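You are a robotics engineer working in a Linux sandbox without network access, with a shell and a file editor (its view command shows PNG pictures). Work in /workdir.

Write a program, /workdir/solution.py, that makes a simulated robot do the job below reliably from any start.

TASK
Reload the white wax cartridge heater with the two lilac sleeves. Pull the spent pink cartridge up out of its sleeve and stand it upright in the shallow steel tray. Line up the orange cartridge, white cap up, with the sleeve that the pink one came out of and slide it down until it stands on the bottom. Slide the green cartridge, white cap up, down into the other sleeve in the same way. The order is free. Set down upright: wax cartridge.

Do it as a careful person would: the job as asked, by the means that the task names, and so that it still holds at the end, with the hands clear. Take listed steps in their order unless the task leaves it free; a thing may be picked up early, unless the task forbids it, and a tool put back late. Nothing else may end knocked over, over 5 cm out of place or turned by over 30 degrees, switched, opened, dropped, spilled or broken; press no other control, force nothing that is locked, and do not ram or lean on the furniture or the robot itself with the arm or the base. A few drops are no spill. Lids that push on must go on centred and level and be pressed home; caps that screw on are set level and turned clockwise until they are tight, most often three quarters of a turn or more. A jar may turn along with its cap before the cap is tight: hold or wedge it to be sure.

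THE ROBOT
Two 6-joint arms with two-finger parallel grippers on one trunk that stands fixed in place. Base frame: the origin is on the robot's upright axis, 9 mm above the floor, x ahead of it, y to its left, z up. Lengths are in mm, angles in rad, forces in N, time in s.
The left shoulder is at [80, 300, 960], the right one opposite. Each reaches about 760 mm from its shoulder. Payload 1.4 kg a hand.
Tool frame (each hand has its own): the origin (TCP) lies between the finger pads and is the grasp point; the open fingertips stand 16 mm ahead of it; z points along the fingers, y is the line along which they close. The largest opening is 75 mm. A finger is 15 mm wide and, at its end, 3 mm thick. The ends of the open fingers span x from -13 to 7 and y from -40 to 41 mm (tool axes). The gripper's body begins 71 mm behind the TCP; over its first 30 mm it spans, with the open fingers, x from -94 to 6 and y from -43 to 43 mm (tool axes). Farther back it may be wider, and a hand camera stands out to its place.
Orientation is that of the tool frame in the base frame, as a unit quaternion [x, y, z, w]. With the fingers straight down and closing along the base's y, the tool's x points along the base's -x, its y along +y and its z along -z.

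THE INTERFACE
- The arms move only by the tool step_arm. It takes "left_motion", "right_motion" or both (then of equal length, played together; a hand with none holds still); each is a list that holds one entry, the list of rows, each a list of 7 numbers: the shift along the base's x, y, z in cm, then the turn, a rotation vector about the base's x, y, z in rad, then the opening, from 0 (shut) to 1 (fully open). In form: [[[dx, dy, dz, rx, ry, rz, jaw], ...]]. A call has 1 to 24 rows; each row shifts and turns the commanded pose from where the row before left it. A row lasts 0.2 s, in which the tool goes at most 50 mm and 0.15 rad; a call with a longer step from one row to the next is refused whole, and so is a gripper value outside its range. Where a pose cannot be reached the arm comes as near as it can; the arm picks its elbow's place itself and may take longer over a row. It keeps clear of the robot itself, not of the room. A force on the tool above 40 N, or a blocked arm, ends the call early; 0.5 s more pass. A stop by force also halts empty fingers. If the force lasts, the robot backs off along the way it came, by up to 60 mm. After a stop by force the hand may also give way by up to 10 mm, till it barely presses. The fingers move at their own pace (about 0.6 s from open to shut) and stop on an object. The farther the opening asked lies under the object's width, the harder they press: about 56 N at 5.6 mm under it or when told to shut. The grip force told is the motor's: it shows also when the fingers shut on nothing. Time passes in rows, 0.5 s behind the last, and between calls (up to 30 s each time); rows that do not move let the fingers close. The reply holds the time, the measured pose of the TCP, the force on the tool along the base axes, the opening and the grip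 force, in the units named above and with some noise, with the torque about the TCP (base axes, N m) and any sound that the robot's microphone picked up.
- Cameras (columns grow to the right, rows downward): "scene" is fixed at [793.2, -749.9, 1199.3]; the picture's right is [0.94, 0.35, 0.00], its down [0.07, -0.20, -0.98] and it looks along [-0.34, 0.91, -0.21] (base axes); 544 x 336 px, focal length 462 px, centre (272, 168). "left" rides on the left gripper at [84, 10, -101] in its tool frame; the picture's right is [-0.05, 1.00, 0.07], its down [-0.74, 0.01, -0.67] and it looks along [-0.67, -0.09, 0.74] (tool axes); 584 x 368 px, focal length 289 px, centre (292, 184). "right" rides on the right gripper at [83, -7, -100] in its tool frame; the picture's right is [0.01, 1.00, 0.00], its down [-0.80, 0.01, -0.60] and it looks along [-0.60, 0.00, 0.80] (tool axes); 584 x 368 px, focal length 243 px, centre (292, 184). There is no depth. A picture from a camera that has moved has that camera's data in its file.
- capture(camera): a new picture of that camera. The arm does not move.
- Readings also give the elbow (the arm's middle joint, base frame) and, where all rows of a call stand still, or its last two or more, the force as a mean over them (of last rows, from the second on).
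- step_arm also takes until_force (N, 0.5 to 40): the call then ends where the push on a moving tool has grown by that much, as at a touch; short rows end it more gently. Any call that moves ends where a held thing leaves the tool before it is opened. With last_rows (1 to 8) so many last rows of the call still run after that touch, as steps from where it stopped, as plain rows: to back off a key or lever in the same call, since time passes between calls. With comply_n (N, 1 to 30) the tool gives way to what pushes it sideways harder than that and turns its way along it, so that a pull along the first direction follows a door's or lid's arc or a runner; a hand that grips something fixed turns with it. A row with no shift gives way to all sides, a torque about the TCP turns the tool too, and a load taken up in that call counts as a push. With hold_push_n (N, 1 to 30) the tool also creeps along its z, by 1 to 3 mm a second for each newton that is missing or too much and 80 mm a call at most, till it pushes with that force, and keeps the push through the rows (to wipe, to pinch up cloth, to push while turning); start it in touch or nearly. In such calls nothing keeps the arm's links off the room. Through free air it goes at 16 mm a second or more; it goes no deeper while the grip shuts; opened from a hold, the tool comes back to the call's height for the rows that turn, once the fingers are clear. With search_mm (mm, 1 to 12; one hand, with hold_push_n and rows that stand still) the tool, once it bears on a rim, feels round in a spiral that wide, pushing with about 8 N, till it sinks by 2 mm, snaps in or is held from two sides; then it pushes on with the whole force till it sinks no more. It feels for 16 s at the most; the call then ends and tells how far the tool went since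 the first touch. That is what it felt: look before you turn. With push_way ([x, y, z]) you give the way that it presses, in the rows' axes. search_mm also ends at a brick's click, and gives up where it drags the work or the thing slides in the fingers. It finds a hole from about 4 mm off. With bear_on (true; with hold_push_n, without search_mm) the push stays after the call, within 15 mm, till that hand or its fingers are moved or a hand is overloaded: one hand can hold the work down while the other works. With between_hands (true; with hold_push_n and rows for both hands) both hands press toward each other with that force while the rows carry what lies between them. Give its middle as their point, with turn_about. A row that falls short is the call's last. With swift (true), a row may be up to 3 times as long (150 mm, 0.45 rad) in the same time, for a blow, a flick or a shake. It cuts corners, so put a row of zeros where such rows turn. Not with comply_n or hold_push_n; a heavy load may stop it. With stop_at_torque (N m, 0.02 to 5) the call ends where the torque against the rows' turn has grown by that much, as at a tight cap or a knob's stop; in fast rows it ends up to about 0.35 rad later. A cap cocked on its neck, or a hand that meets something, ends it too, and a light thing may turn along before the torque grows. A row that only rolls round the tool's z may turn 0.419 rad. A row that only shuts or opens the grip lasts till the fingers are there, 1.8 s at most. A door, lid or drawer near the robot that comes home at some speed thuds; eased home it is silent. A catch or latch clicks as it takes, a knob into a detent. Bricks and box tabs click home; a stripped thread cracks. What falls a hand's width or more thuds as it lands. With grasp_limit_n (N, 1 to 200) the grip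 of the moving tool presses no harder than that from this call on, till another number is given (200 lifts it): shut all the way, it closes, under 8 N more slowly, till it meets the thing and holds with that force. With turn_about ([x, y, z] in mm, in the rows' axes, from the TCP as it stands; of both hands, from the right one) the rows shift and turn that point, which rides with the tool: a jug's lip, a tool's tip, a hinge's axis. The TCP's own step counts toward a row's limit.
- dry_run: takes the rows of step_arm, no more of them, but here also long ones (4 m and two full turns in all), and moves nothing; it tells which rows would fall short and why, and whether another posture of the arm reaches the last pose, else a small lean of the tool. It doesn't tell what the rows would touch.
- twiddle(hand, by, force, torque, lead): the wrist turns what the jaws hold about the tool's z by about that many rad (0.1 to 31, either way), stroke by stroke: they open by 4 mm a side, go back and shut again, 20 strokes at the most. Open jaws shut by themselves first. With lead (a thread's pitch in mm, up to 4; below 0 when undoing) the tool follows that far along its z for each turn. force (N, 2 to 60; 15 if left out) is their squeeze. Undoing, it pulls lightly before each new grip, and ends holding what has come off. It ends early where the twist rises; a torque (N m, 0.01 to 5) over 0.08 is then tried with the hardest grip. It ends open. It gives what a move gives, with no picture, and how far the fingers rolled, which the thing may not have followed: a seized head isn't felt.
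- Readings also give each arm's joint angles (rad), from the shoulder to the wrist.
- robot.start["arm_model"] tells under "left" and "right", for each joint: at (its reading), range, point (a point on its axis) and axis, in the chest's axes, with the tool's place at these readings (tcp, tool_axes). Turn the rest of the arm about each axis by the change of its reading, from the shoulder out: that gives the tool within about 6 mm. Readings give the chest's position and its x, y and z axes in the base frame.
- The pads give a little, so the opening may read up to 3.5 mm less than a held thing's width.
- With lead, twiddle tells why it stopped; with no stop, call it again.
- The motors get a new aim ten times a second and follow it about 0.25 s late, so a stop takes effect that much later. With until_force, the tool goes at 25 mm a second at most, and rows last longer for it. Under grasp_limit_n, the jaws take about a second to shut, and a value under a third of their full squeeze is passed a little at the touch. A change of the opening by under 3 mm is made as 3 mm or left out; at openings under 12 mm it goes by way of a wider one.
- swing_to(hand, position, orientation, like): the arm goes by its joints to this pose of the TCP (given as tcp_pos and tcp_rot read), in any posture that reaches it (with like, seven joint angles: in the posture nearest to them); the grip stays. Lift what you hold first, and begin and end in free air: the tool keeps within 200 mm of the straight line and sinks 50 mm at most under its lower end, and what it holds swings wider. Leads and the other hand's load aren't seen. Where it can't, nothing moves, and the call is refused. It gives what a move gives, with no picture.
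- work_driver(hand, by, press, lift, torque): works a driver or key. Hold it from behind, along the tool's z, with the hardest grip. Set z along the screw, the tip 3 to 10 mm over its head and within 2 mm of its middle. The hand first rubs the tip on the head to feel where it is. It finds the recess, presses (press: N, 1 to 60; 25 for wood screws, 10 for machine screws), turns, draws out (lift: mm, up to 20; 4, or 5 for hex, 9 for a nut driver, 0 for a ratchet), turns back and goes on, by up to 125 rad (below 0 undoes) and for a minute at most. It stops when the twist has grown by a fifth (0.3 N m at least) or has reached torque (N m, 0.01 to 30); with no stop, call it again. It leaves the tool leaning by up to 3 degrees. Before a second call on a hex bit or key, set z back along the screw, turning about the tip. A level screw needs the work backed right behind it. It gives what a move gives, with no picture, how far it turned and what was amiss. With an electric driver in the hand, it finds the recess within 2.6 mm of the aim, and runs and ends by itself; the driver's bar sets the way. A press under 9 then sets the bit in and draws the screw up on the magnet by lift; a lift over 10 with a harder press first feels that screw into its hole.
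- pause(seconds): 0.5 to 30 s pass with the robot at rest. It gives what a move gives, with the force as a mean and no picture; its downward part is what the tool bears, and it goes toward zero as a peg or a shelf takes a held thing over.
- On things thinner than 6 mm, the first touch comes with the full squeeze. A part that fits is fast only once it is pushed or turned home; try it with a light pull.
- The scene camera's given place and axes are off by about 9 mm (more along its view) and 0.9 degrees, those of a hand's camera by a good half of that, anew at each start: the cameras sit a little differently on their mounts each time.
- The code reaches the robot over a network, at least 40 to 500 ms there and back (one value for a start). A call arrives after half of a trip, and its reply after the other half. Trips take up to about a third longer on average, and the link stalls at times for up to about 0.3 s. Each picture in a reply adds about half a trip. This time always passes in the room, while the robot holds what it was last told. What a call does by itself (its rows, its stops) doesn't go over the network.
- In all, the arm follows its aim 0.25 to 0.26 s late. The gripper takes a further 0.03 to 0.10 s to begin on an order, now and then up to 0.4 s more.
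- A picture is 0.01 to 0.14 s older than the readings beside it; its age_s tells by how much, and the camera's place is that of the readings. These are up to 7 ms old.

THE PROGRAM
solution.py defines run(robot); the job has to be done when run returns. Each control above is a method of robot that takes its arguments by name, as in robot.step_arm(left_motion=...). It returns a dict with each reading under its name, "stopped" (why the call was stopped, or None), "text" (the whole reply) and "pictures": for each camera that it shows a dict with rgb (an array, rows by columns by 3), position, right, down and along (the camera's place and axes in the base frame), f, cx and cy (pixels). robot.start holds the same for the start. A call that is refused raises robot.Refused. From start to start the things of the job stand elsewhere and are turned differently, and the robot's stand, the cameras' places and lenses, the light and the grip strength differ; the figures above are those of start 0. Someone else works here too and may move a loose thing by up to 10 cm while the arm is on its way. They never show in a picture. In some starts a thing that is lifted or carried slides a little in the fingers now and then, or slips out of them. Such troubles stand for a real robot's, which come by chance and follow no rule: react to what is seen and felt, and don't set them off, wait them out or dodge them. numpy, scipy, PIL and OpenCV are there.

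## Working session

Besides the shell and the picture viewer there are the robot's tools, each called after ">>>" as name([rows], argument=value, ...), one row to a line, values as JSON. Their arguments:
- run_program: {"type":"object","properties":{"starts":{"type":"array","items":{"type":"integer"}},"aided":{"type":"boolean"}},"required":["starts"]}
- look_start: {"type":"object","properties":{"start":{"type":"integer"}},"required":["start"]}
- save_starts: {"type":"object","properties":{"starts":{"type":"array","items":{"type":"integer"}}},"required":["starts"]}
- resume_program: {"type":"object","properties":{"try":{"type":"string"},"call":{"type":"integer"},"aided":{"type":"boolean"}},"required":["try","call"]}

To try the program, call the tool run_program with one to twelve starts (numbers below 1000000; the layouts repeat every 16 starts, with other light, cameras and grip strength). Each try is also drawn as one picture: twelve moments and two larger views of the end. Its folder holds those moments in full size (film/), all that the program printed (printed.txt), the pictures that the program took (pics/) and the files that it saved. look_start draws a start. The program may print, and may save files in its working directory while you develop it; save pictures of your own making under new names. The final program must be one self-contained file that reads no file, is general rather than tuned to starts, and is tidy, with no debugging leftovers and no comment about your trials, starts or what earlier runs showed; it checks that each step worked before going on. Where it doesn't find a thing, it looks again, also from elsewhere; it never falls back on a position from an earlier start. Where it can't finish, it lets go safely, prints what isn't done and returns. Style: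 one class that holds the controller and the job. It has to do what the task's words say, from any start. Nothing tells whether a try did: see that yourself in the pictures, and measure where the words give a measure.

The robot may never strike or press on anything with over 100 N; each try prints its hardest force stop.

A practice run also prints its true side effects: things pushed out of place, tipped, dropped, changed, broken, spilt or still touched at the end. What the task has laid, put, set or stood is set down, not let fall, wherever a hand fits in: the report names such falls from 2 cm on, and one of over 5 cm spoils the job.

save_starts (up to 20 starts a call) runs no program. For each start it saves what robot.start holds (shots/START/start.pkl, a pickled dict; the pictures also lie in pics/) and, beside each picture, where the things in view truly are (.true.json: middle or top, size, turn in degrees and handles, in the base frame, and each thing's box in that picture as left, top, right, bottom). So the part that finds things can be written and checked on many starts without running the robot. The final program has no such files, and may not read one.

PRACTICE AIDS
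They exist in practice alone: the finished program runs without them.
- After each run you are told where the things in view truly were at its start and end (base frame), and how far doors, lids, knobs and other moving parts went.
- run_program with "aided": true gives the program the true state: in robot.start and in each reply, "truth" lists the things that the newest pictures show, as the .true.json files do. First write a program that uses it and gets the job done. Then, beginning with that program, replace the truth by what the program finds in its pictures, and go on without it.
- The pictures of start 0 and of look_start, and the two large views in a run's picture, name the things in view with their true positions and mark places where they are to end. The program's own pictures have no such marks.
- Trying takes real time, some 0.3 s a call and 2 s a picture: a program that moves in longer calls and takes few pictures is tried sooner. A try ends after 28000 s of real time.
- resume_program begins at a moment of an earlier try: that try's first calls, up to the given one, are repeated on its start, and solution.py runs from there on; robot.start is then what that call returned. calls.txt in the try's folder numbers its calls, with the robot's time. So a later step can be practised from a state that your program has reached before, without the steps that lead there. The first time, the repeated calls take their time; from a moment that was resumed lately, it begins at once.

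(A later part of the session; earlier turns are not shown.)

```bash
cd /workdir/dev && ls -la . bak && wc -l p*.py && cat build.sh && diff bak/p5_job.py p5_job.py; for f in p1_geometry p2_vision p3_estimate p4_motion; do diff bak/$f.py $f.py; done
```

```text
.:
total 643508
drwxr-xr-x 4 agent agent      4096 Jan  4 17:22 .
drwxr-xr-x 7 agent agent      4096 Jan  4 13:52 ..
drwxr-xr-x 2 agent agent      4096 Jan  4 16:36 __pycache__
-rw-r--r-- 1 agent agent      1148 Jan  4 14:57 acc.py
-rw-r--r-- 1 agent agent 336662669 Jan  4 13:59 all.pkl
-rw-r--r-- 1 agent agent 312573920 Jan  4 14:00 all2.pkl
drwxr-xr-x 2 agent agent      4096 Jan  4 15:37 bak
-rwxr-xr-x 1 agent agent       375 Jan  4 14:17 build.sh
-rw-r--r-- 1 agent agent      2736 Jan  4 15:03 col.py
-rw-r--r-- 1 agent agent      3170 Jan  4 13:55 collect.py
-rw-r--r-- 1 agent agent       902 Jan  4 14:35 ctl.py
-rw-r--r-- 1 agent agent      3387 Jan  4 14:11 data.py
-rw-r--r-- 1 agent agent       595 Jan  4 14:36 ed.py
-rw-r--r-- 1 agent agent     71670 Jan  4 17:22 full.py
-rw-r--r-- 1 agent agent      1110 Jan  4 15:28 hov.py
-rw-r--r-- 1 agent agent      1528 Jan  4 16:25 hst.py
-rw-r--r-- 1 agent agent       664 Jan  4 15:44 inh.py
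-rw-r--r-- 1 agent agent      2789 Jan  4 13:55 kin.py
-rw-r--r-- 1 agent agent      1270 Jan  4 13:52 kin0.py
-rw-r--r-- 1 agent agent       785 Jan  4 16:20 lev.py
-rw-r--r-- 1 agent agent       685 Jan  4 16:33 lk.py
-rw-r--r-- 1 agent agent      1114 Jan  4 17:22 ly.py
-rw-r--r-- 1 agent agent    760548 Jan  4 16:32 m.png
-rw-r--r-- 1 agent agent   2069164 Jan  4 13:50 m0.png
-rw-r--r-- 1 agent agent   2246573 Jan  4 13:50 m1.png
-rw-r--r-- 1 agent agent   2121080 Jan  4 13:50 m2.png
-rw-r--r-- 1 agent agent   2182108 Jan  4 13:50 m3.png
-rw-r--r-- 1 agent agent       289 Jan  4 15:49 mg.py
-rw-r--r-- 1 agent agent       608 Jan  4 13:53 mont.py
-rw-r--r-- 1 agent agent       754 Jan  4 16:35 mv.py
-rw-r--r-- 1 agent agent       937 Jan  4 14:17 off1.py
-rw-r--r-- 1 agent agent       589 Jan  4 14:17 ov.py
-rw-r--r-- 1 agent agent     15770 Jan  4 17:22 p1_geometry.py
-rw-r--r-- 1 agent agent     14550 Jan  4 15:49 p2_vision.py
-rw-r--r-- 1 agent agent     17764 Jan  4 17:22 p3_estimate.py
-rw-r--r-- 1 agent agent      7407 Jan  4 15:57 p4_motion.py
-rw-r--r-- 1 agent agent     16179 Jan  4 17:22 p5_job.py
-rw-r--r-- 1 agent agent       746 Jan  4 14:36 rep.py
-rw-r--r-- 1 agent agent      1891 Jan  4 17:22 replay.py
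-rwxr-xr-x 1 agent agent       336 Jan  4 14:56 sh.sh
-rw-r--r-- 1 agent agent       956 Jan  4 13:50 sum.py
-rw-r--r-- 1 agent agent       963 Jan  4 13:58 t1.py
-rw-r--r-- 1 agent agent       673 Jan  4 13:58 t2.py
-rw-r--r-- 1 agent agent      2820 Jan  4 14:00 t3.py
-rw-r--r-- 1 agent agent      1966 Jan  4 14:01 t4.py
-rw-r--r-- 1 agent agent       766 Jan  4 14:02 t5.py
-rw-r--r-- 1 agent agent      3020 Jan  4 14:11 t6.py
-rw-r--r-- 1 agent agent      2016 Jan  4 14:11 t7.py
-rw-r--r-- 1 agent agent       579 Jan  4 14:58 tint.py
-rw-r--r-- 1 agent agent      6311 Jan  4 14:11 vis0.py
-rw-r--r-- 1 agent agent      6996 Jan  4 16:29 wrap.py
-rw-r--r-- 1 agent agent       475 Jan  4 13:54 zoom.py

bak:
total 84
drwxr-xr-x 2 agent agent  4096 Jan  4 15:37 .
drwxr-xr-x 4 agent agent  4096 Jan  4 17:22 ..
-rw-r--r-- 1 agent agent 15394 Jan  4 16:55 p1_geometry.py
-rw-r--r-- 1 agent agent 14550 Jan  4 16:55 p2_vision.py
-rw-r--r-- 1 agent agent 17751 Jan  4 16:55 p3_estimate.py
-rw-r--r-- 1 agent agent  7407 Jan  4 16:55 p4_motion.py
-rw-r--r-- 1 agent agent 16109 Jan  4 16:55 p5_job.py
  332 p1_geometry.py
  254 p2_vision.py
  316 p3_estimate.py
  126 p4_motion.py
  303 p5_job.py
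 1331 total
#!/bin/bash
# build.sh [dev]  -> dev/full.py ; solution.py is either the plain file or the logging wrapper
cd /workdir
cat dev/p1_geometry.py dev/p2_vision.py dev/p3_estimate.py dev/p4_motion.py dev/p5_job.py > dev/full.py
if [ "$1" = final ]; then cp dev/full.py solution.py; else
cat > solution.py <<F
import sys
sys.path.insert(0,'/workdir/dev')
from wrap import run
F
fi
34c34
<     def spare_places(self, name):
---
>     def spare_places(self, name, lying):
36,43c36,43
<         cells = self.cells[::5, ::5].reshape(-1, 3)
<         bare = CELL * cv2.distanceTransform(self.bare.astype(np.uint8), cv2.DIST_L2, 3)[::5, ::5].ravel()
<         free = self.clearance(np.c_[cells[:, :2], np.full(len(cells), 20), np.zeros(len(cells))], [name], floor=False)
<         inland = cells[:, 0] - self.counter_edge
<         usable = (bare > 20) & (free > 42) & (inland > 45) & (abs(cells[:, 1]) < 450)
<         turns = np.arange(0, 180, 15)[:, None] * DEG * Z
<         places = pose(cells[usable, None], turns).reshape(-1, 4, 4)
<         return places, np.repeat(np.exp((45 - inland[usable]) / 30) + 0.5 * np.exp((42 - free[usable]) / 20), len(turns))
---
>         places = np.concatenate([self.resting_poses(name, stance, 5) for stance in {False, lying}])
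>         balls = carry_balls(places, CARTRIDGE_BALLS)
>         middle = balls[..., :2].mean(1)
>         bare = CELL * cv2.distanceTransform(self.bare.astype(np.uint8), cv2.DIST_L2, 3)
>         free = self.clearance(balls, [name], floor=False).min(1)
>         inland = middle[:, 0] - self.counter_edge
>         usable = (read(bare, (middle - AREA_LOW) / CELL) > 20) & (free > 20) & (inland > 45) & (abs(middle[:, 1]) < 450)
>         return places[usable], np.exp((45 - inland[usable]) / 30) + 0.5 * np.exp((20 - free[usable]) / 20)
48,49c48,52
<         grasps = np.concatenate([GRASPS, [inv(self.in_hand(name))]]) if thing.hand else GRASPS
<         spares, spare_cost = self.spare_places(name)
---
>         lying = tilt(self.where(name)) > 45 * DEG
>         grasps = possible_grasps(lying)
>         if thing.hand:
>             grasps = np.concatenate([grasps, [inv(self.in_hand(name))]])
>         spares, spare_cost = self.spare_places(name, lying)
219,221c219,227
< # A grasp is the tool's pose in the cartridge's frame: across its width or across its thickness.
< GRASPS = np.array([pointing(GRASP_HEIGHT * Z, heading * DEG, pitch * DEG)
<                    for heading in (0, 90) for pitch in (6, 10, 14, 19, 25, 32, 40, 50)])
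---
> def possible_grasps(lying):
>     """Poses of the tool in a cartridge's frame, across its width or across its thickness."""
>     grasps = [pointing(GRASP_HEIGHT * Z, heading * DEG, pitch * DEG)
>               for heading in (0, 90) for pitch in (6, 10, 14, 19, 25, 32, 40, 50)]
>     if lying:  # either way round, and so shallow that the fingertips stay off the counter
>         grasps += [pointing((x, 0, GRASP_HEIGHT), heading * DEG, pitch * DEG) @ pose(turn=roll * Z)
>                    for x, heading in ((-9, 0), (0, 90)) for pitch in (-38, -25, -10, 6, 14, 25, 38)
>                    for roll in (0, np.pi)]
>     return np.array(grasps)
233,235c233,235
<     def resting_poses(self, name, lying):
<         """All the ways in which a thing might rest in the area, on a grid."""
<         stances, turn, step = [np.eye(4)], np.arange(0, 180, 15), 2
---
>     def resting_poses(self, name, lying, step):
>         """All the ways in which a thing might rest in the area, at every so many cells."""
>         stances, turn = [np.eye(4)], np.arange(0, 180, 15)
267c267
<         grid, options = self.resting_poses(name, lying), []
---
>         grid, options = self.resting_poses(name, lying, 2), []
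```

```bash
cd /workdir/dev && cat p1_geometry.py p2_vision.py
```

```text
"""Reload the two-sleeve wax cartridge heater.

The arms' readings are some degrees off, so the work is steered by sight. One Kalman filter holds
the errors of arms and cameras and the poses of the things. Each picture feeds it with the
directions of the room's straight lines and with the things' outlines, fitted to its edges.
A cartridge that no single grasp can take to its goal is stood on a bare spot and taken anew.

Poses are 4 x 4 matrices, lengths mm, angles rad. The world frame lies on the robot's upright axis
at the height of the counter top, with its axes along the room's walls.
"""
import itertools
from types import SimpleNamespace as Record

import cv2
import numpy as np
from numpy.linalg import inv, norm
from scipy.spatial.distance import cdist
from scipy.spatial.transform import Rotation

DEG = np.pi / 180
X, Y, Z = np.eye(3)
HANDS = ("left", "right")
OTHER = {"left": "right", "right": "left"}
SIDE = {"left": 1, "right": -1}

# The arm. Its joints are: swing, shoulder, elbow, wrist pitch, wrist yaw, roll.
ARM_ROOT = np.array([60.0, 300.0, 960.0])
SHOULDER_OFFSET, UPPER_ARM, FOREARM, WRIST_LINK, ELBOW_KINK = 20.0, 264.0, 252.25, 74.0, 0.2402
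WRIST_IN_TOOL = np.array([-44.0, 0.0, -166.3])
JOINT_LOW = np.array([-1.6, -1.2, ELBOW_KINK + 0.3, -1.52, -1.42, -2.04])
JOINT_HIGH = np.array([1.6, 2.0, 2.8, 1.52, 1.42, 2.04])
JOINT_MIDDLE = np.array([0.0, 0.3, 1.5, 0.4, 0.0, 0.0])
JOINT_DRAG = np.array([0.17, 0.42, 0.42, 0.38, 0.22, 0.22]) * DEG  # lag behind the aim by friction
TRUNK = np.array([[-150.0, -380.0, 0.0], [130.0, 380.0, 920.0]])
MOST_ROWS = 24
FULL_OPENING = 75.0
FINGER_OUTLINE = np.array([[-39.3, 0, -33], [-6.5, 0, 14.5], [6.6, 2.5, 12.4], [9.3, 5.6, -16.5], [11.7, 14.9, -44.9]])
FINGER_HULL = np.array([[7, 0, 16], [7, 3, 14], [-7, 0, 16], [9, 6, -16], [12, 16, -45],
                        [12, 24, -66], [-88, 0, -70], [-50, 30, -66]], float)
FINGER_BOXES = np.array([[[-13, 0.5, 2], [7, 4, 16]], [[-24, 0.5, -14], [9, 6, 2]],
                         [[-38, 0.5, -34], [10, 12, -14]], [[-70, 0.5, -68], [12, 22, -34]]])
# Balls (x, y, z, radius) that cover a finger (y from its pad) and the gripper's body.
FINGER_BALLS = np.array([[0, 0, 9, 8], [-3, -1, -8, 10], [-7, -1, -28, 16], [-10, 2, -52, 22],
                         [-42, 2, -50, 22], [-74, 0, -68, 21]], float)
GRIPPER_BALLS = np.array([[x, y, -85, 29] for x in (-20, -68) for y in (-22, 22)]
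                         + [[-44, 0, -125, 36], [-44, 0, -166, 42]], float)

# The things. Each has its origin under its middle; the heater's lies between the sleeves.
CARTRIDGES = ("pink", "green", "orange")
HOST = {"pink": "tray", "green": "heater", "orange": "heater"}
THICK, WIDE, TALL = 23.0, 50.0, 133.5
SLEEVE_Y, SLEEVE_FLOOR, SLEEVE_RIM = 36.0, 58.0, 132.0
TRAY_FLOOR, TRAY_INSIDE = 3.0, np.array([83.0, 43.0])
CARTRIDGE_BALLS = np.array([[0, y, z, 14] for y in (-15, 0, 15) for z in (11, 38, 65, 92, 120)], float)
GRASP_HEIGHT = 97.0
GRIP_FORCE = 40.0
STANDOFF = 75.0
MOST_TRANSFERS = 20

# Poses of the left hand (x, y, z, heading and pitch in degrees); the right hand's are mirrored.
RISEN, ASIDE = (300, 300, 200, 0, 78), (300, 380, 290, 0, 55)
LOOKOUTS = ((345, 210, 275, -5, 55), (420, 150, 250, -8, 55), (410, 330, 260, 8, 55),
            (440, 280, 270, -35, 55), (400, 130, 260, 10, 45))

# The part of the counter that is searched and mapped, and the height allowed for unknown things.
AREA_LOW, AREA_HIGH, CELL = np.array([360.0, -700.0]), np.array([900.0, 700.0]), 5.0
CLUTTER_HEIGHT = 165.0


class Setback(Exception):
    """A step did not work as planned."""


# ---------------------------------------------------------------- poses

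def unit(v):
    return v / (norm(v, axis=-1, keepdims=True) + 1e-12)


def dot(a, b):
    return (a * b).sum(-1)


def ramp(value, low, high):
    return np.clip((value - low) / (high - low), 0, 1)


def frame(x, y, z, origin):
    """Pose(s) from three axes and an origin."""
    top = np.stack(np.broadcast_arrays(x, y, z, origin), -1)
    return np.concatenate([top, np.broadcast_to([0, 0, 0, 1.0], top.shape[:-2] + (1, 4))], -2)


def pose(at=(0, 0, 0), turn=(0, 0, 0)):
    """Pose(s) from a position and a rotation vector."""
    turn = np.array(turn, float)
    axes = Rotation.from_rotvec(turn.reshape(-1, 3)).as_matrix().reshape(turn.shape + (3,))
    return frame(axes[..., 0], axes[..., 1], axes[..., 2], np.asarray(at, float))


def nudged(poses, step):
    """Pose(s) shifted by step[:3] and turned in place by step[3:6]."""
    out = pose(turn=step[..., 3:6]) @ poses
    out[..., :3, 3] = poses[..., :3, 3] + step[..., :3]
    return out


def gap(start, end):
    """The step that nudges start to end."""
    turn = end[..., :3, :3] @ np.swapaxes(start[..., :3, :3], -1, -2)
    vector = Rotation.from_matrix(turn.reshape(-1, 3, 3)).as_rotvec().reshape(turn.shape[:-1])
    return np.concatenate([end[..., :3, 3] - start[..., :3, 3], vector], -1)


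def near(place, goal, slack):
    """Whether a pose is at its goal, within slack times what the joints can hit."""
    miss = gap(place, goal) / slack
    return norm(miss[:2]) < 1.2 and abs(miss[2]) < 3.5 and norm(miss[3:]) < 0.9 * DEG


def raised(poses, height):
    return pose(height * Z) @ poses


def carry(poses, points):
    """Points (n x 3) given in the pose's frame, in the frame of its parent."""
    return points @ np.swapaxes(poses[..., :3, :3], -1, -2) + poses[..., None, :3, 3]


def carry_balls(poses, balls):
    points = carry(poses, balls[..., :3])
    return np.concatenate([points, np.broadcast_to(balls[..., 3:], points[..., :1].shape)], -1)


def pointing(at, heading, pitch):
    """Tool pose with level jaws whose fingers point toward heading and down by pitch."""
    return (pose(at, np.multiply.outer(heading, Z))
            @ pose(turn=np.multiply.outer(np.add(pitch, np.pi / 2), Y)))


def lookout(hand, x, y, z, heading, pitch):
    return pointing((x, SIDE[hand] * y, z), SIDE[hand] * heading * DEG, pitch * DEG)


def tilt(poses):
    return np.arccos(np.clip(poses[..., 2, 2], -1, 1))


def box_distance(points, low, high):
    """Distance of points from a box, below zero inside it."""
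    beyond = np.maximum(low - points, points - high)
    return norm(np.maximum(beyond, 0), axis=-1) + np.minimum(beyond.max(-1), 0)


def box_hides(points, eye, low, high):
    """Whether a box lies between each point and the eye."""
    ray = eye - points + 1e-9
    first, second = (low - points) / ray, (high - points) / ray
    enter, leave = np.minimum(first, second).max(-1), np.maximum(first, second).min(-1)
    return (enter < leave) & (leave > 0) & (enter < 1)


# ---------------------------------------------------------------- the arm

def forward(hand, joints):
    """The tool's pose in the base frame, and the places of shoulder, elbow, wrist and its motor."""
    swing, shoulder, elbow, pitch, yaw, roll = np.moveaxis(joints[..., None], -2, 0)
    out = np.cos(swing) * X + np.sin(swing) * Y
    across = np.cross(Z, out)
    upper, fore, link = (np.sin(lean) * out + np.cos(lean) * Z for lean in
                         (shoulder, shoulder + elbow - ELBOW_KINK, shoulder + elbow + pitch))
    at_shoulder = ARM_ROOT * [1, SIDE[hand], 1] + SHOULDER_OFFSET * out
    at_elbow = at_shoulder + UPPER_ARM * upper
    at_wrist = at_elbow + FOREARM * fore
    centre = at_wrist + WRIST_LINK * link
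    under = np.cross(across, link)
    z = np.cos(yaw) * link + np.sin(yaw) * across
    x = np.cos(roll) * under + np.sin(roll) * np.cross(z, under)
    tool = frame(x, np.cross(z, x), z, centre - WRIST_IN_TOOL[0] * x - WRIST_IN_TOOL[2] * z)
    return tool, (at_shoulder, at_elbow, at_wrist, centre - 52 * under)


def backward(hand, tool):
    """Joint angles for tool pose(s) in the base frame; the elbow is straight where out of reach."""
    x, z = tool[..., :3, 0], tool[..., :3, 2]
    centre = carry(tool, WRIST_IN_TOOL[None])[..., 0, :] - ARM_ROOT * [1, SIDE[hand], 1]
    out = unit(centre * [1, 1, 0])
    across = np.cross(Z, out)
    link = unit(z - dot(z, across)[..., None] * across)
    span = centre - SHOULDER_OFFSET * out - WRIST_LINK * link
    cosine = (dot(span, span) - UPPER_ARM ** 2 - FOREARM ** 2) / (2 * UPPER_ARM * FOREARM)
    bend = np.arccos(np.clip(cosine, -1, 1))
    shoulder = (np.arctan2(dot(span, out), span[..., 2])
                - np.arctan2(FOREARM * np.sin(bend), UPPER_ARM + FOREARM * np.cos(bend)))
    under = np.cross(across, link)
    return np.stack([np.arctan2(out[..., 1], out[..., 0]), shoulder, bend + ELBOW_KINK,
                     np.arctan2(dot(link, out), link[..., 2]) % (2 * np.pi) - shoulder - bend - ELBOW_KINK,
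                     np.arcsin(np.clip(dot(z, across), -1, 1)),
                     np.arctan2(dot(np.cross(under, x), z), dot(under, x))], -1)


def joint_room(joints):
    """How far the joints are from the nearest of their limits, below zero beyond them."""
    return np.minimum(joints - JOINT_LOW, JOINT_HIGH - joints).min(-1)


def along(stops, shares):
    """Joint angles at the given shares of the way through a list of stops."""
    stops = np.asarray(stops)
    way = np.r_[0, np.cumsum(norm(np.diff(stops, axis=0) * [2, 2, 2, 1, 1, 1], axis=1) + 1e-9)]
    return np.stack([np.interp(shares * way[-1], way, joint) for joint in stops.T], -1)


def eased(rows):
    """Shares of a way, row by row, that start and end gently."""
    return (1 - np.cos(np.linspace(0, np.pi, rows + 1)[1:])) / 2


def possible_grasps(lying):
    """Poses of the tool in a cartridge's frame, across its width or across its thickness."""
    grasps = [pointing(GRASP_HEIGHT * Z, heading * DEG, pitch * DEG)
              for heading in (0, 90) for pitch in (6, 10, 14, 19, 25, 32, 40, 50)]
    if lying:  # either way round, and so shallow that the fingertips stay off the counter
        grasps += [pointing((x, 0, GRASP_HEIGHT), heading * DEG, pitch * DEG) @ pose(turn=roll * Z)
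                   for x, heading in ((-9, 0), (0, 90)) for pitch in (-38, -25, -10, 6, 14, 25, 38)
                   for roll in (0, np.pi)]
    return np.array(grasps)


def slip(grasp, seen):
    """The step in the tool's frame from a grasp to the one seen, as far as flat pads allow it."""
    return gap(np.eye(4), inv(grasp) @ seen) * [1, 0, 1, 0, 1, 0]


def grip_width(grasps):
    return np.where(abs(grasps[..., 1, 1]) > 0.7, WIDE, THICK)


def open_width(grasps):
    return np.where(abs(grasps[..., 1, 1]) > 0.7, WIDE + 16, THICK + 30)


# ---------------------------------------------------------------- shapes

def box_edges(low, high, rounding, crease, tinted, without=()):
    """The edges of a rounded box; without names the level ones to omit (-1 lower, 1 upper)."""
    middle, half = np.add(high, low) / 2, np.subtract(high, low) / 2
    radius, axes = np.broadcast_to(rounding, 3), np.eye(3)
    for k, i, j in ((0, 1, 2), (1, 0, 2), (2, 0, 1)):
        reach = (half[k] - max(radius[i], radius[j], 1)) * axes[k]
        for si, sj in itertools.product((-1, 1), repeat=2):
            if reach[k] > 1 and not (j == 2 and sj in without):
                first, second = si * axes[i], sj * axes[j]
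                core = middle + (half - radius[k]) * (first + second)
                yield core - reach, core + reach, first, second, radius[k], crease, tinted


def ring_edges(middle, half_x, half_y, corner, weight, tinted, on_walls=False):
    """A level rectangle drawn on a top face (colour inside) or round the walls (colour below)."""
    half = np.array([half_x, half_y, 0])
    for out in (X, Y, -X, -Y):
        way = np.cross(out, Z) if on_walls else np.cross(Z, out)
        core, reach, face = middle + out * half, way * (half - corner), out if on_walls else Z
        yield core - reach, core + reach, face, face, 0, weight, tinted


def roller_edges(height, radius, half_length):
    """The upper half of a roller whose axis runs along y."""
    axle, reach = height * Z, half_length * Y
    yield from ((axle - reach, axle + reach, Z, side * X, radius, 0, False) for side in (-1, 1))
    spokes = [np.cos(angle) * X + np.sin(angle) * Z for angle in np.linspace(-0.3, np.pi + 0.3, 7)]
    for end, (first, second) in itertools.product((-reach, reach), zip(spokes, spokes[1:])):
        yield axle + end + radius * first, axle + end + radius * second, unit(end), unit(first + second), 0, 0, False


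def wall_spots(middle, half_x, half_y, on_x_walls, on_y_walls):
    """Spots (place, normal) on the walls of a box, from their (sideways, height) coordinates."""
    for sign in (-1, 1):
        yield from ((middle + np.array([sign * half_x, s, z]), sign * X) for s, z in on_x_walls)
        yield from ((middle + np.array([s, sign * half_y, z]), sign * Y) for s, z in on_y_walls)


def shape(edges, spots=(), boxes=(), plain_spots=(), roughness=0.3):
    """A thing's model: edges, spots with and without its colour, and boxes (low, high, rounding)."""
    fields = ("start", "end", "first", "second", "radius", "crease", "tinted")
    spots, plain_spots = list(spots), list(plain_spots)
    both = np.array(spots + plain_spots, float).reshape(-1, 2, 3)
    return Record(**{name: np.array(column, float) for name, column in zip(fields, zip(*edges))},
                  spots=both[:, 0], normals=both[:, 1], plain=np.arange(len(both)) >= len(spots), roughness=roughness,
                  boxes=[(np.array(low, float), np.array(high, float), r) for low, high, r in boxes])


def cartridge_shape():
    edges = [*box_edges((-11.2, -24.8, 0.4), (11.2, 24.8, 112), 5, 0, True, (1,)),
             *ring_edges(112 * Z, 11.4, 24.9, 3, 1, True, on_walls=True),
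             *box_edges((-11.4, -24.9, 112), (11.4, 24.9, 124), 1, 0.6, False, (-1,)),
             *roller_edges(TALL - 5.4, 5.4, 20)]
    spots = wall_spots(0, THICK / 2, WIDE / 2, list(itertools.product((-14, 0, 14), (9, 16, 97, 104))),
                       [(0, z) for z in range(12, 105, 13)])
    cap = wall_spots(0, THICK / 2, WIDE / 2, list(itertools.product((-14, 0, 14), (116, 120))),
                     list(itertools.product((-4, 4), (116, 120))))
    return shape(edges, spots, [((-THICK / 2, -WIDE / 2, 0), (THICK / 2, WIDE / 2, 112), 6),
                                ((-THICK / 2, -WIDE / 2, 112), (THICK / 2, WIDE / 2, 124), 1.5),
                                ((-5.5, -20, 120), (5.5, 20, TALL), 6)], cap)


def heater_shape():
    base = (-67.8, -77.9, 4.2), (36.8, 77.9, SLEEVE_FLOOR), 11
    switch = (-98, 36, 8), (-68, 64, 48), 30
    edges, boxes = list(box_edges(*base, 0, True)), [base, switch]
    spots = list(wall_spots(-15.5 * X, 52.5, 78, [(-55, 35), (-30, 40), (20, 22)], [(-25, 32), (25, 32)]))
    spots += [((-42, y, SLEEVE_FLOOR), Z) for y in (-50, -17, 17, 50)]
    for y in (-SLEEVE_Y, SLEEVE_Y):
        boxes.append(((-20.1, y - 34, SLEEVE_FLOOR), (20.1, y + 34, SLEEVE_RIM), 1))
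        edges += [*box_edges(*boxes[-1], 0.6, True, (-1,)),
                  *ring_edges(np.array([0, y, SLEEVE_RIM]), 17.6, 29, 4, 0.3, False)]
        spots += wall_spots(y * Y, 20.2, 34.2, list(itertools.product((-18, 18), (78, 115))),
< truncated lines 318-325 >
...oughness=1.2)


def fingers_shape(opening):
    shift, mirrors = Y * opening / 2, ([1, 1, 1], [1, -1, 1])
    edges = [(*(FINGER_OUTLINE[i:i + 2] + shift) * mirror, X, X, 0, 1, False) for mirror in mirrors for i in (0, 2, 3)]
    boxes = [(*np.sort((box + shift) * mirror, 0), 0) for mirror in mirrors for box in FINGER_BOXES]
    return shape(edges, boxes=boxes, roughness=0.15)


# ---------------------------------------------------------------- pictures

def camera_pose(picture):
    left, _, right = np.linalg.svd(np.stack([picture[k] for k in ("right", "down", "along")], 1))
    return frame(*(left @ right).T, np.asarray(picture["position"], float))


def new_view(camera, picture):
    """A picture made ready for measuring: logarithms make it independent of the exposure."""
    rgb = np.ascontiguousarray(picture["rgb"], np.uint8)
    log = np.log(rgb.astype(np.float32) + 12)
    mix = np.array([[0.3, 1.2, 0.4], [0.5, -1.2, 0.4], [0.2, 0, -0.8]], np.float32)
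    return Record(camera=camera, rgb=rgb, size=np.array(rgb.shape[1::-1]), told_focal=picture["f"],
                  centre=np.array([picture["cx"], picture["cy"]]) - 0.5, tints={}, ridges=None,
                  signal=cv2.GaussianBlur(log @ mix, (0, 0), 0.6), seen=set(),
                  chroma=cv2.GaussianBlur(log[..., :2] - log[..., 1:], (0, 0), 0.8))


def unmasked(view):
    """A copy of a view in which the robot hides nothing."""
    return Record(**{**vars(view), "robot_depth": np.full(view.rgb.shape[:2], 1e4, np.float32)})


def colour_maps(chroma, wood):
    """How well each pixel fits each colour of the job; the counter's wood tells of the colour cast."""
    white = 0.5 * wood + 0.01
    red, yellow = np.moveaxis((chroma - white).astype(np.float32), -1, 0)
    redder, yellower = np.moveaxis((chroma - wood).astype(np.float32), -1, 0)
    woody = (chroma - white) @ (wood - white) / max(dot(wood - white, wood - white), 0.04)
    return {"orange": ramp(redder + 0.6 * yellower, 0.05, 0.16) * ramp(redder, 0, 0.08) * ramp(yellower, -0.14, -0.04),
            "green": ramp(yellow - red, 0.25, 0.4) * ramp(-red, 0.08, 0.2) * ramp(yellow, 0, 0.1),
            "pink": ramp(red - 0.6 * yellow, 0.16, 0.26) * ramp(red, 0.1, 0.18) * ramp(yellow, 0.2, 0.1),
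            "pale": ramp(woody, 0.75, 0.5) * ramp(abs(red), 0.24, 0.16) * ramp(yellow, 0.26, 0.18),
            "wood": ramp(np.hypot(redder + 0.02, 0.8 * yellower + 0.02), 0.16, 0.1) * ramp(woody, 0.45, 0.65)}


def project(view, points):
    """Pixels of points given in the camera's frame."""
    return points[..., :2] / np.maximum(points[..., 2:], 1) * view.focal + view.centre


def read(image, pixels, *channel):
    column = np.clip(np.rint(pixels[..., 0]), 0, image.shape[1] - 1).astype(int)
    row = np.clip(np.rint(pixels[..., 1]), 0, image.shape[0] - 1).astype(int)
    return image[(row, column, *channel)]


def in_sight(view, points):
    """Whether points in the camera's frame lie in the picture and not behind the robot."""
    pixels = project(view, points)
    return ((pixels > 3).all(-1) & (pixels < view.size - 4).all(-1) & (points[..., 2] > 25)
            & (points[..., 2] < read(view.robot_depth, pixels)))


def unhidden(view, points, solids):
    """Like in_sight, and behind none of the solids (pose in the camera's frame, shape) either."""
    free = in_sight(view, points)
    for place, model in solids:
        back = inv(place)
        local = carry(back, points)
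        for low, high, rounding in model.boxes:
            inset = 0.3 * rounding + 0.2
            free &= ~box_hides(local, back[:3, 3], low + inset, high - inset)
    return free


def room_lines(view):
    """Straight lines off the robot: the normals of their planes through the lens, and lengths."""
    grey = cv2.cvtColor(view.rgb, cv2.COLOR_RGB2GRAY)
    found = cv2.createLineSegmentDetector().detect(
        cv2.convertScaleAbs(grey, alpha=140 / max(np.percentile(grey, 70), 1)))[0]
    ends = np.zeros((0, 2, 2)) if found is None else found.reshape(-1, 2, 2).astype(float)
    length = norm(ends[:, 1] - ends[:, 0], axis=1)
    keep = (length > 14) & (read(cv2.erode(view.robot_depth, np.ones((15, 15))), ends.mean(1)) > 5000)
    rays = np.concatenate([(ends - view.centre) / view.focal, np.ones((len(ends), 2, 1))], 2)[keep]
    return unit(np.cross(rays[:, 0], rays[:, 1])), length[keep]


def square_up(normals, length, axes, slack):
    """Turn a camera's axes till the lines run along the room: axes, information, support."""
    for width in np.geomspace(max(slack, 0.8 * DEG), 0.45 * DEG, 10):
        turned = normals @ axes.T
        way = np.eye(3)[abs(turned).argmin(1)]
        miss, slope = dot(turned, way), np.cross(turned, way)
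        weight = length * np.exp(-0.5 * miss ** 2 / (width ** 2 + (0.3 / length) ** 2))
        information = slope.T @ (slope * weight[:, None]) + np.eye(3)
        axes = Rotation.from_rotvec(-inv(information) @ slope.T @ (weight * miss)).as_matrix() @ axes
    return axes, information / 0.045 ** 2, weight.sum()


def edge_weights(model, eye):
    """Which edges are on the silhouette seen from eye(s), and how well each edge should show."""
    toward = eye[..., None, :] - (model.start + model.end) / 2
    first, second = (dot(toward, face) > model.radius for face in (model.first, model.second))
    return first ^ second, (first ^ second) + model.crease * (first & second)


def spread(counts):
    """For so many evenly spaced samples on each edge: their edge and their share of its length."""
    edge = np.repeat(np.arange(len(counts)), counts)
    return edge, ((np.arange(len(edge)) - (np.cumsum(counts) - counts)[edge] + 0.5) / counts[edge])[:, None]


def outline(view, model, place, solids):
    """Visible samples of a model's edges, with their outward normals in the picture."""
    eye = inv(place)[:3, 3]
    silhouette, weight = edge_weights(model, eye)
    way, bisector = unit(model.end - model.start), unit(model.first + model.second)
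    grazing = unit(np.cross(way, eye - model.start))
    grazing *= np.sign(dot(grazing, bisector))[:, None]
    bulge = np.where(silhouette[:, None], grazing, bisector) * model.radius[:, None]
    outward = np.where(silhouette[:, None], grazing, np.cross(way, bisector))
    length = view.focal * norm(np.cross(unit(eye - model.start), unit(eye - model.end)), axis=1)
    edge, share = spread(np.clip(np.rint(length / 7), 0, 14).astype(int) * (weight > 0))
    points = carry(place, (model.start + bulge)[edge] + share * (model.end - model.start)[edge])
    free = unhidden(view, points, [*solids, (place, model)])
    points, edge = points[free], edge[free]
    pixels = project(view, points)
    normal = unit(project(view, points + way[edge] @ place[:3, :3].T) - pixels)[:, ::-1] * [-1, 1]
    normal[dot(normal, project(view, points + outward[edge] @ place[:3, :3].T) - pixels) < 0] *= -1
    return Record(points=points, pixels=pixels, normal=normal, weight=weight[edge], edge=edge,
                  tinted=model.tinted[edge])


def colour_step(inside, outside):
    """How far an edge with these shares of a thing's colour on its sides can be the thing's rim."""
    return 0.15 + 0.85 * inside * (1 - 0.5 * outside)


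def edges_near(view, samples, tint, reach):
    """The five strongest edges along each sample's normal: their offsets and strengths."""
    steps = np.arange(-reach - 1, reach + 1.1, 0.5)
    line = samples.pixels[:, None] + samples.normal[:, None] * steps[:, None]
    sideways = (samples.normal[:, ::-1] * [-1, 1])[:, None]
    profile = np.mean([cv2.remap(view.signal, (line + k * sideways).astype(np.float32), None, cv2.INTER_LINEAR,
                                 borderMode=cv2.BORDER_REPLICATE) for k in range(-3, 4)], 0)
    slope = norm(profile[:, 2:] - profile[:, :-2], axis=2)
    before, here, after = slope[:, :-2], slope[:, 1:-1], slope[:, 2:]
    strength = ((here > before) & (here >= after)) * here ** 2 / (here ** 2 + 0.025 ** 2)
    strength *= here / (cv2.dilate(here, np.ones((1, 11))) + 1e-9)
    if tint is not None:
        step = 2.2 * samples.normal[:, None]
        fits = colour_step(read(tint, line[:, 2:-2] - step), read(tint, line[:, 2:-2] + step))
        strength *= np.where(samples.tinted[:, None], fits, 0.7)
    offset = steps[2:-2] + 0.25 * np.clip((before - after) / np.minimum(before - 2 * here + after, -1e-9), -1, 1)
    best = np.argsort(-strength, 1)[:, :5]
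    return np.take_along_axis(offset, best, 1), np.take_along_axis(strength, best, 1)


def fit_outline(view, model, tint, place, prior, solids, rng):
    """Fit a model, expected at place in the camera's frame, to the picture's edges.

    The unknowns are a nudge of that place and the focal length's relative error; prior is their
    covariance. Returns None if too little of the thing is in view.
    """
    step, scatter, stiffness = np.zeros(7), prior, inv(prior)
    lens = Record(**vars(view))
    for tries, widths in ((160, (3, 2, 1.4, 1)), (60, (2, 1.4, 1)), (1, (1, 0.8, 0.7)), (1, (0.7, 0.7))):
        here, lens.focal = nudged(place, step), view.focal * (1 + step[6])
        samples = outline(lens, model, here, solids)
        if samples.weight.sum() < 9:
            return None
        points, normal, depth = samples.points, samples.normal, samples.points[:, 2:]
        shift = np.c_[normal, -dot(normal, points[:, :2] / depth)] * lens.focal / depth
        slope = np.c_[shift, np.cross(points - here[:3, 3], shift), dot(samples.pixels - view.centre, normal)]
        reach = np.clip(3 * np.sqrt(dot(slope @ scatter, slope).max()) + 3, 4, 50) if tries > 1 else 4
        offset, strength = edges_near(lens, samples, tint, int(reach))
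        # The samples of one edge share most of their error, so together they count as about two.
        shared = 0.35 ** 2 + (model.roughness * lens.focal / depth[:, 0]) ** 2
        trust = samples.weight / (0.1 + shared * np.bincount(samples.edge)[samples.edge] / 2)
        moves = rng.standard_normal((tries, 7)) @ np.linalg.cholesky(scatter).T
        moves *= np.linspace(0, 1.6, tries)[:, None] ** 0.5
        for width in (*widths, None):
            votes = strength * np.exp(-0.5 * ((offset - (moves @ slope.T)[..., None]) / (width or widths[-1])) ** 2)
            support = votes.sum(2)
            if width:
                weighted = slope.T * (trust * support / (support + 0.1))[:, None]
                information = weighted @ slope
                pull = weighted @ (dot(votes, offset) / (support + 1e-12))[..., None]
                moves = np.linalg.solve(information + stiffness, pull - (stiffness @ step)[:, None])[..., 0]
        surprise = dot((step + moves) @ stiffness, step + moves)
        best = np.argmax(np.log1p(support / 0.1) @ samples.weight - 1.5 * surprise)
        step, scatter = step + moves[best], scatter / 3
    spots = carry(here, model.spots)
    shown = (dot(model.normals @ here[:3, :3].T, unit(spots)) < -0.25) & unhidden(lens, spots, [*solids, (here, model)])
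    colour = np.mean([read(view.tints["pale"] if plain else tint, pixel)
                      for plain, pixel in zip(model.plain[shown], project(lens, spots[shown]))] or [0.5])
    match = np.average(support[best] / (support[best] + 0.1), weights=samples.weight)
    return Record(step=step, covariance=inv(information[best] + stiffness), match=match, colour=colour,
                  count=samples.weight.sum(), surprise=surprise[best])


def ridge_maps(view):
    """For eight directions, how much of an edge with that normal lies near each pixel."""
    if view.ridges is None:
        smooth = cv2.GaussianBlur(view.signal, (0, 0), 0.7)
        dx, dy = (cv2.Sobel(smooth, cv2.CV_32F, *order, scale=1 / 8) for order in ((1, 0), (0, 1)))
        power = [((dx * float(np.cos(a)) + dy * float(np.sin(a))) ** 2).sum(2) for a in np.arange(8) * np.pi / 8]
        view.ridges = np.stack([cv2.GaussianBlur(power[k] / (power[k] + 5 * power[k - 4] + 0.025 ** 2), (0, 0), 1)
                                for k in range(8)], 2)
    return view.ridges


def colour_scores(view, model, tint, places):
    """For many places in the camera's frame, the share of the model's spots that have its colour."""
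    spots = carry(places, model.spots)
    facing = (dot(model.normals @ np.swapaxes(places[:, :3, :3], 1, 2), spots) < 0) & ~model.plain
    shown = facing & in_sight(view, spots)
    return dot(read(tint, project(view, spots)), shown) / np.maximum(shown.sum(1), 0.6 * facing.sum(1) + 1e-9)


def outline_scores(view, model, tint, places):
    """For many places in the camera's frame, roughly how well the model's outline shows there."""
    run = model.end - model.start
    edge, share = spread(np.ceil(norm(run, axis=1) / 16).astype(int))
    bisector = unit(model.first + model.second)
    local = (model.start + bisector * model.radius[:, None])[edge] + share * run[edge]
    outward = np.where(model.radius[:, None] > 0, bisector, np.cross(unit(run), bisector))
    points = carry(places, local)
    pixels = project(view, points)
    way = project(view, carry(places, local + unit(run)[edge])) - pixels
    normal = unit(way)[..., ::-1] * [-1, 1]
    normal *= np.sign(dot(normal, project(view, carry(places, local + outward[edge])) - pixels))[..., None]
    direction = np.rint(np.arctan2(normal[..., 1], normal[..., 0]) * 8 / np.pi).astype(int) % 8
    fits = colour_step(read(tint, pixels - 2.5 * normal), read(tint, pixels + 3 * normal))
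    value = read(ridge_maps(view), pixels, direction) * np.where(model.tinted[edge], fits, 0.7)
    weight = edge_weights(model, inv(places)[:, :3, 3])[1][:, edge] * norm(way, axis=-1)
    return dot(np.where(in_sight(view, points), value, 0.15), weight) / (weight.sum(1) + 1e-9)


def likely_poses(view, model, tint, poses, rng, count=4):
    """Of many poses on the counter, the few distinct ones that fit the picture best, refined."""
    back = inv(view.pose)
    colour = np.concatenate([colour_scores(view, model, tint, back @ part)
                             for part in np.array_split(poses, len(poses) // 8000 + 1)])
    order = np.argsort(-colour)[:3000]
    poses = poses[order[colour[order] > 0.3]]
    if not len(poses):
        return []
    for jitter in (4, 2, 1, 0):
        score = (outline_scores(view, model, tint, back @ poses)
                 * (0.3 + colour_scores(view, model, tint, back @ poses)))
        poses = poses[np.argsort(-score)]
        best = []
        while len(poses) and len(best) < (3 * count if jitter else count):
            best.append(poses[0])
            alike = abs(np.einsum("nij,ij->nj", poses[:, :3, :3], poses[0, :3, :3])).min(1) > np.cos(20 * DEG)
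            poses = poses[~alike | (norm(poses[:, :3, 3] - poses[0, :3, 3], axis=1) > 20)]
        steps = rng.standard_normal((len(best), 50, 6)) * jitter * np.array([1, 1, 0, 0, 0, 1.5 * DEG])
        steps[:, 0] = 0
        poses = nudged(np.array(best)[:, None], steps).reshape(-1, 4, 4)
    return best
```

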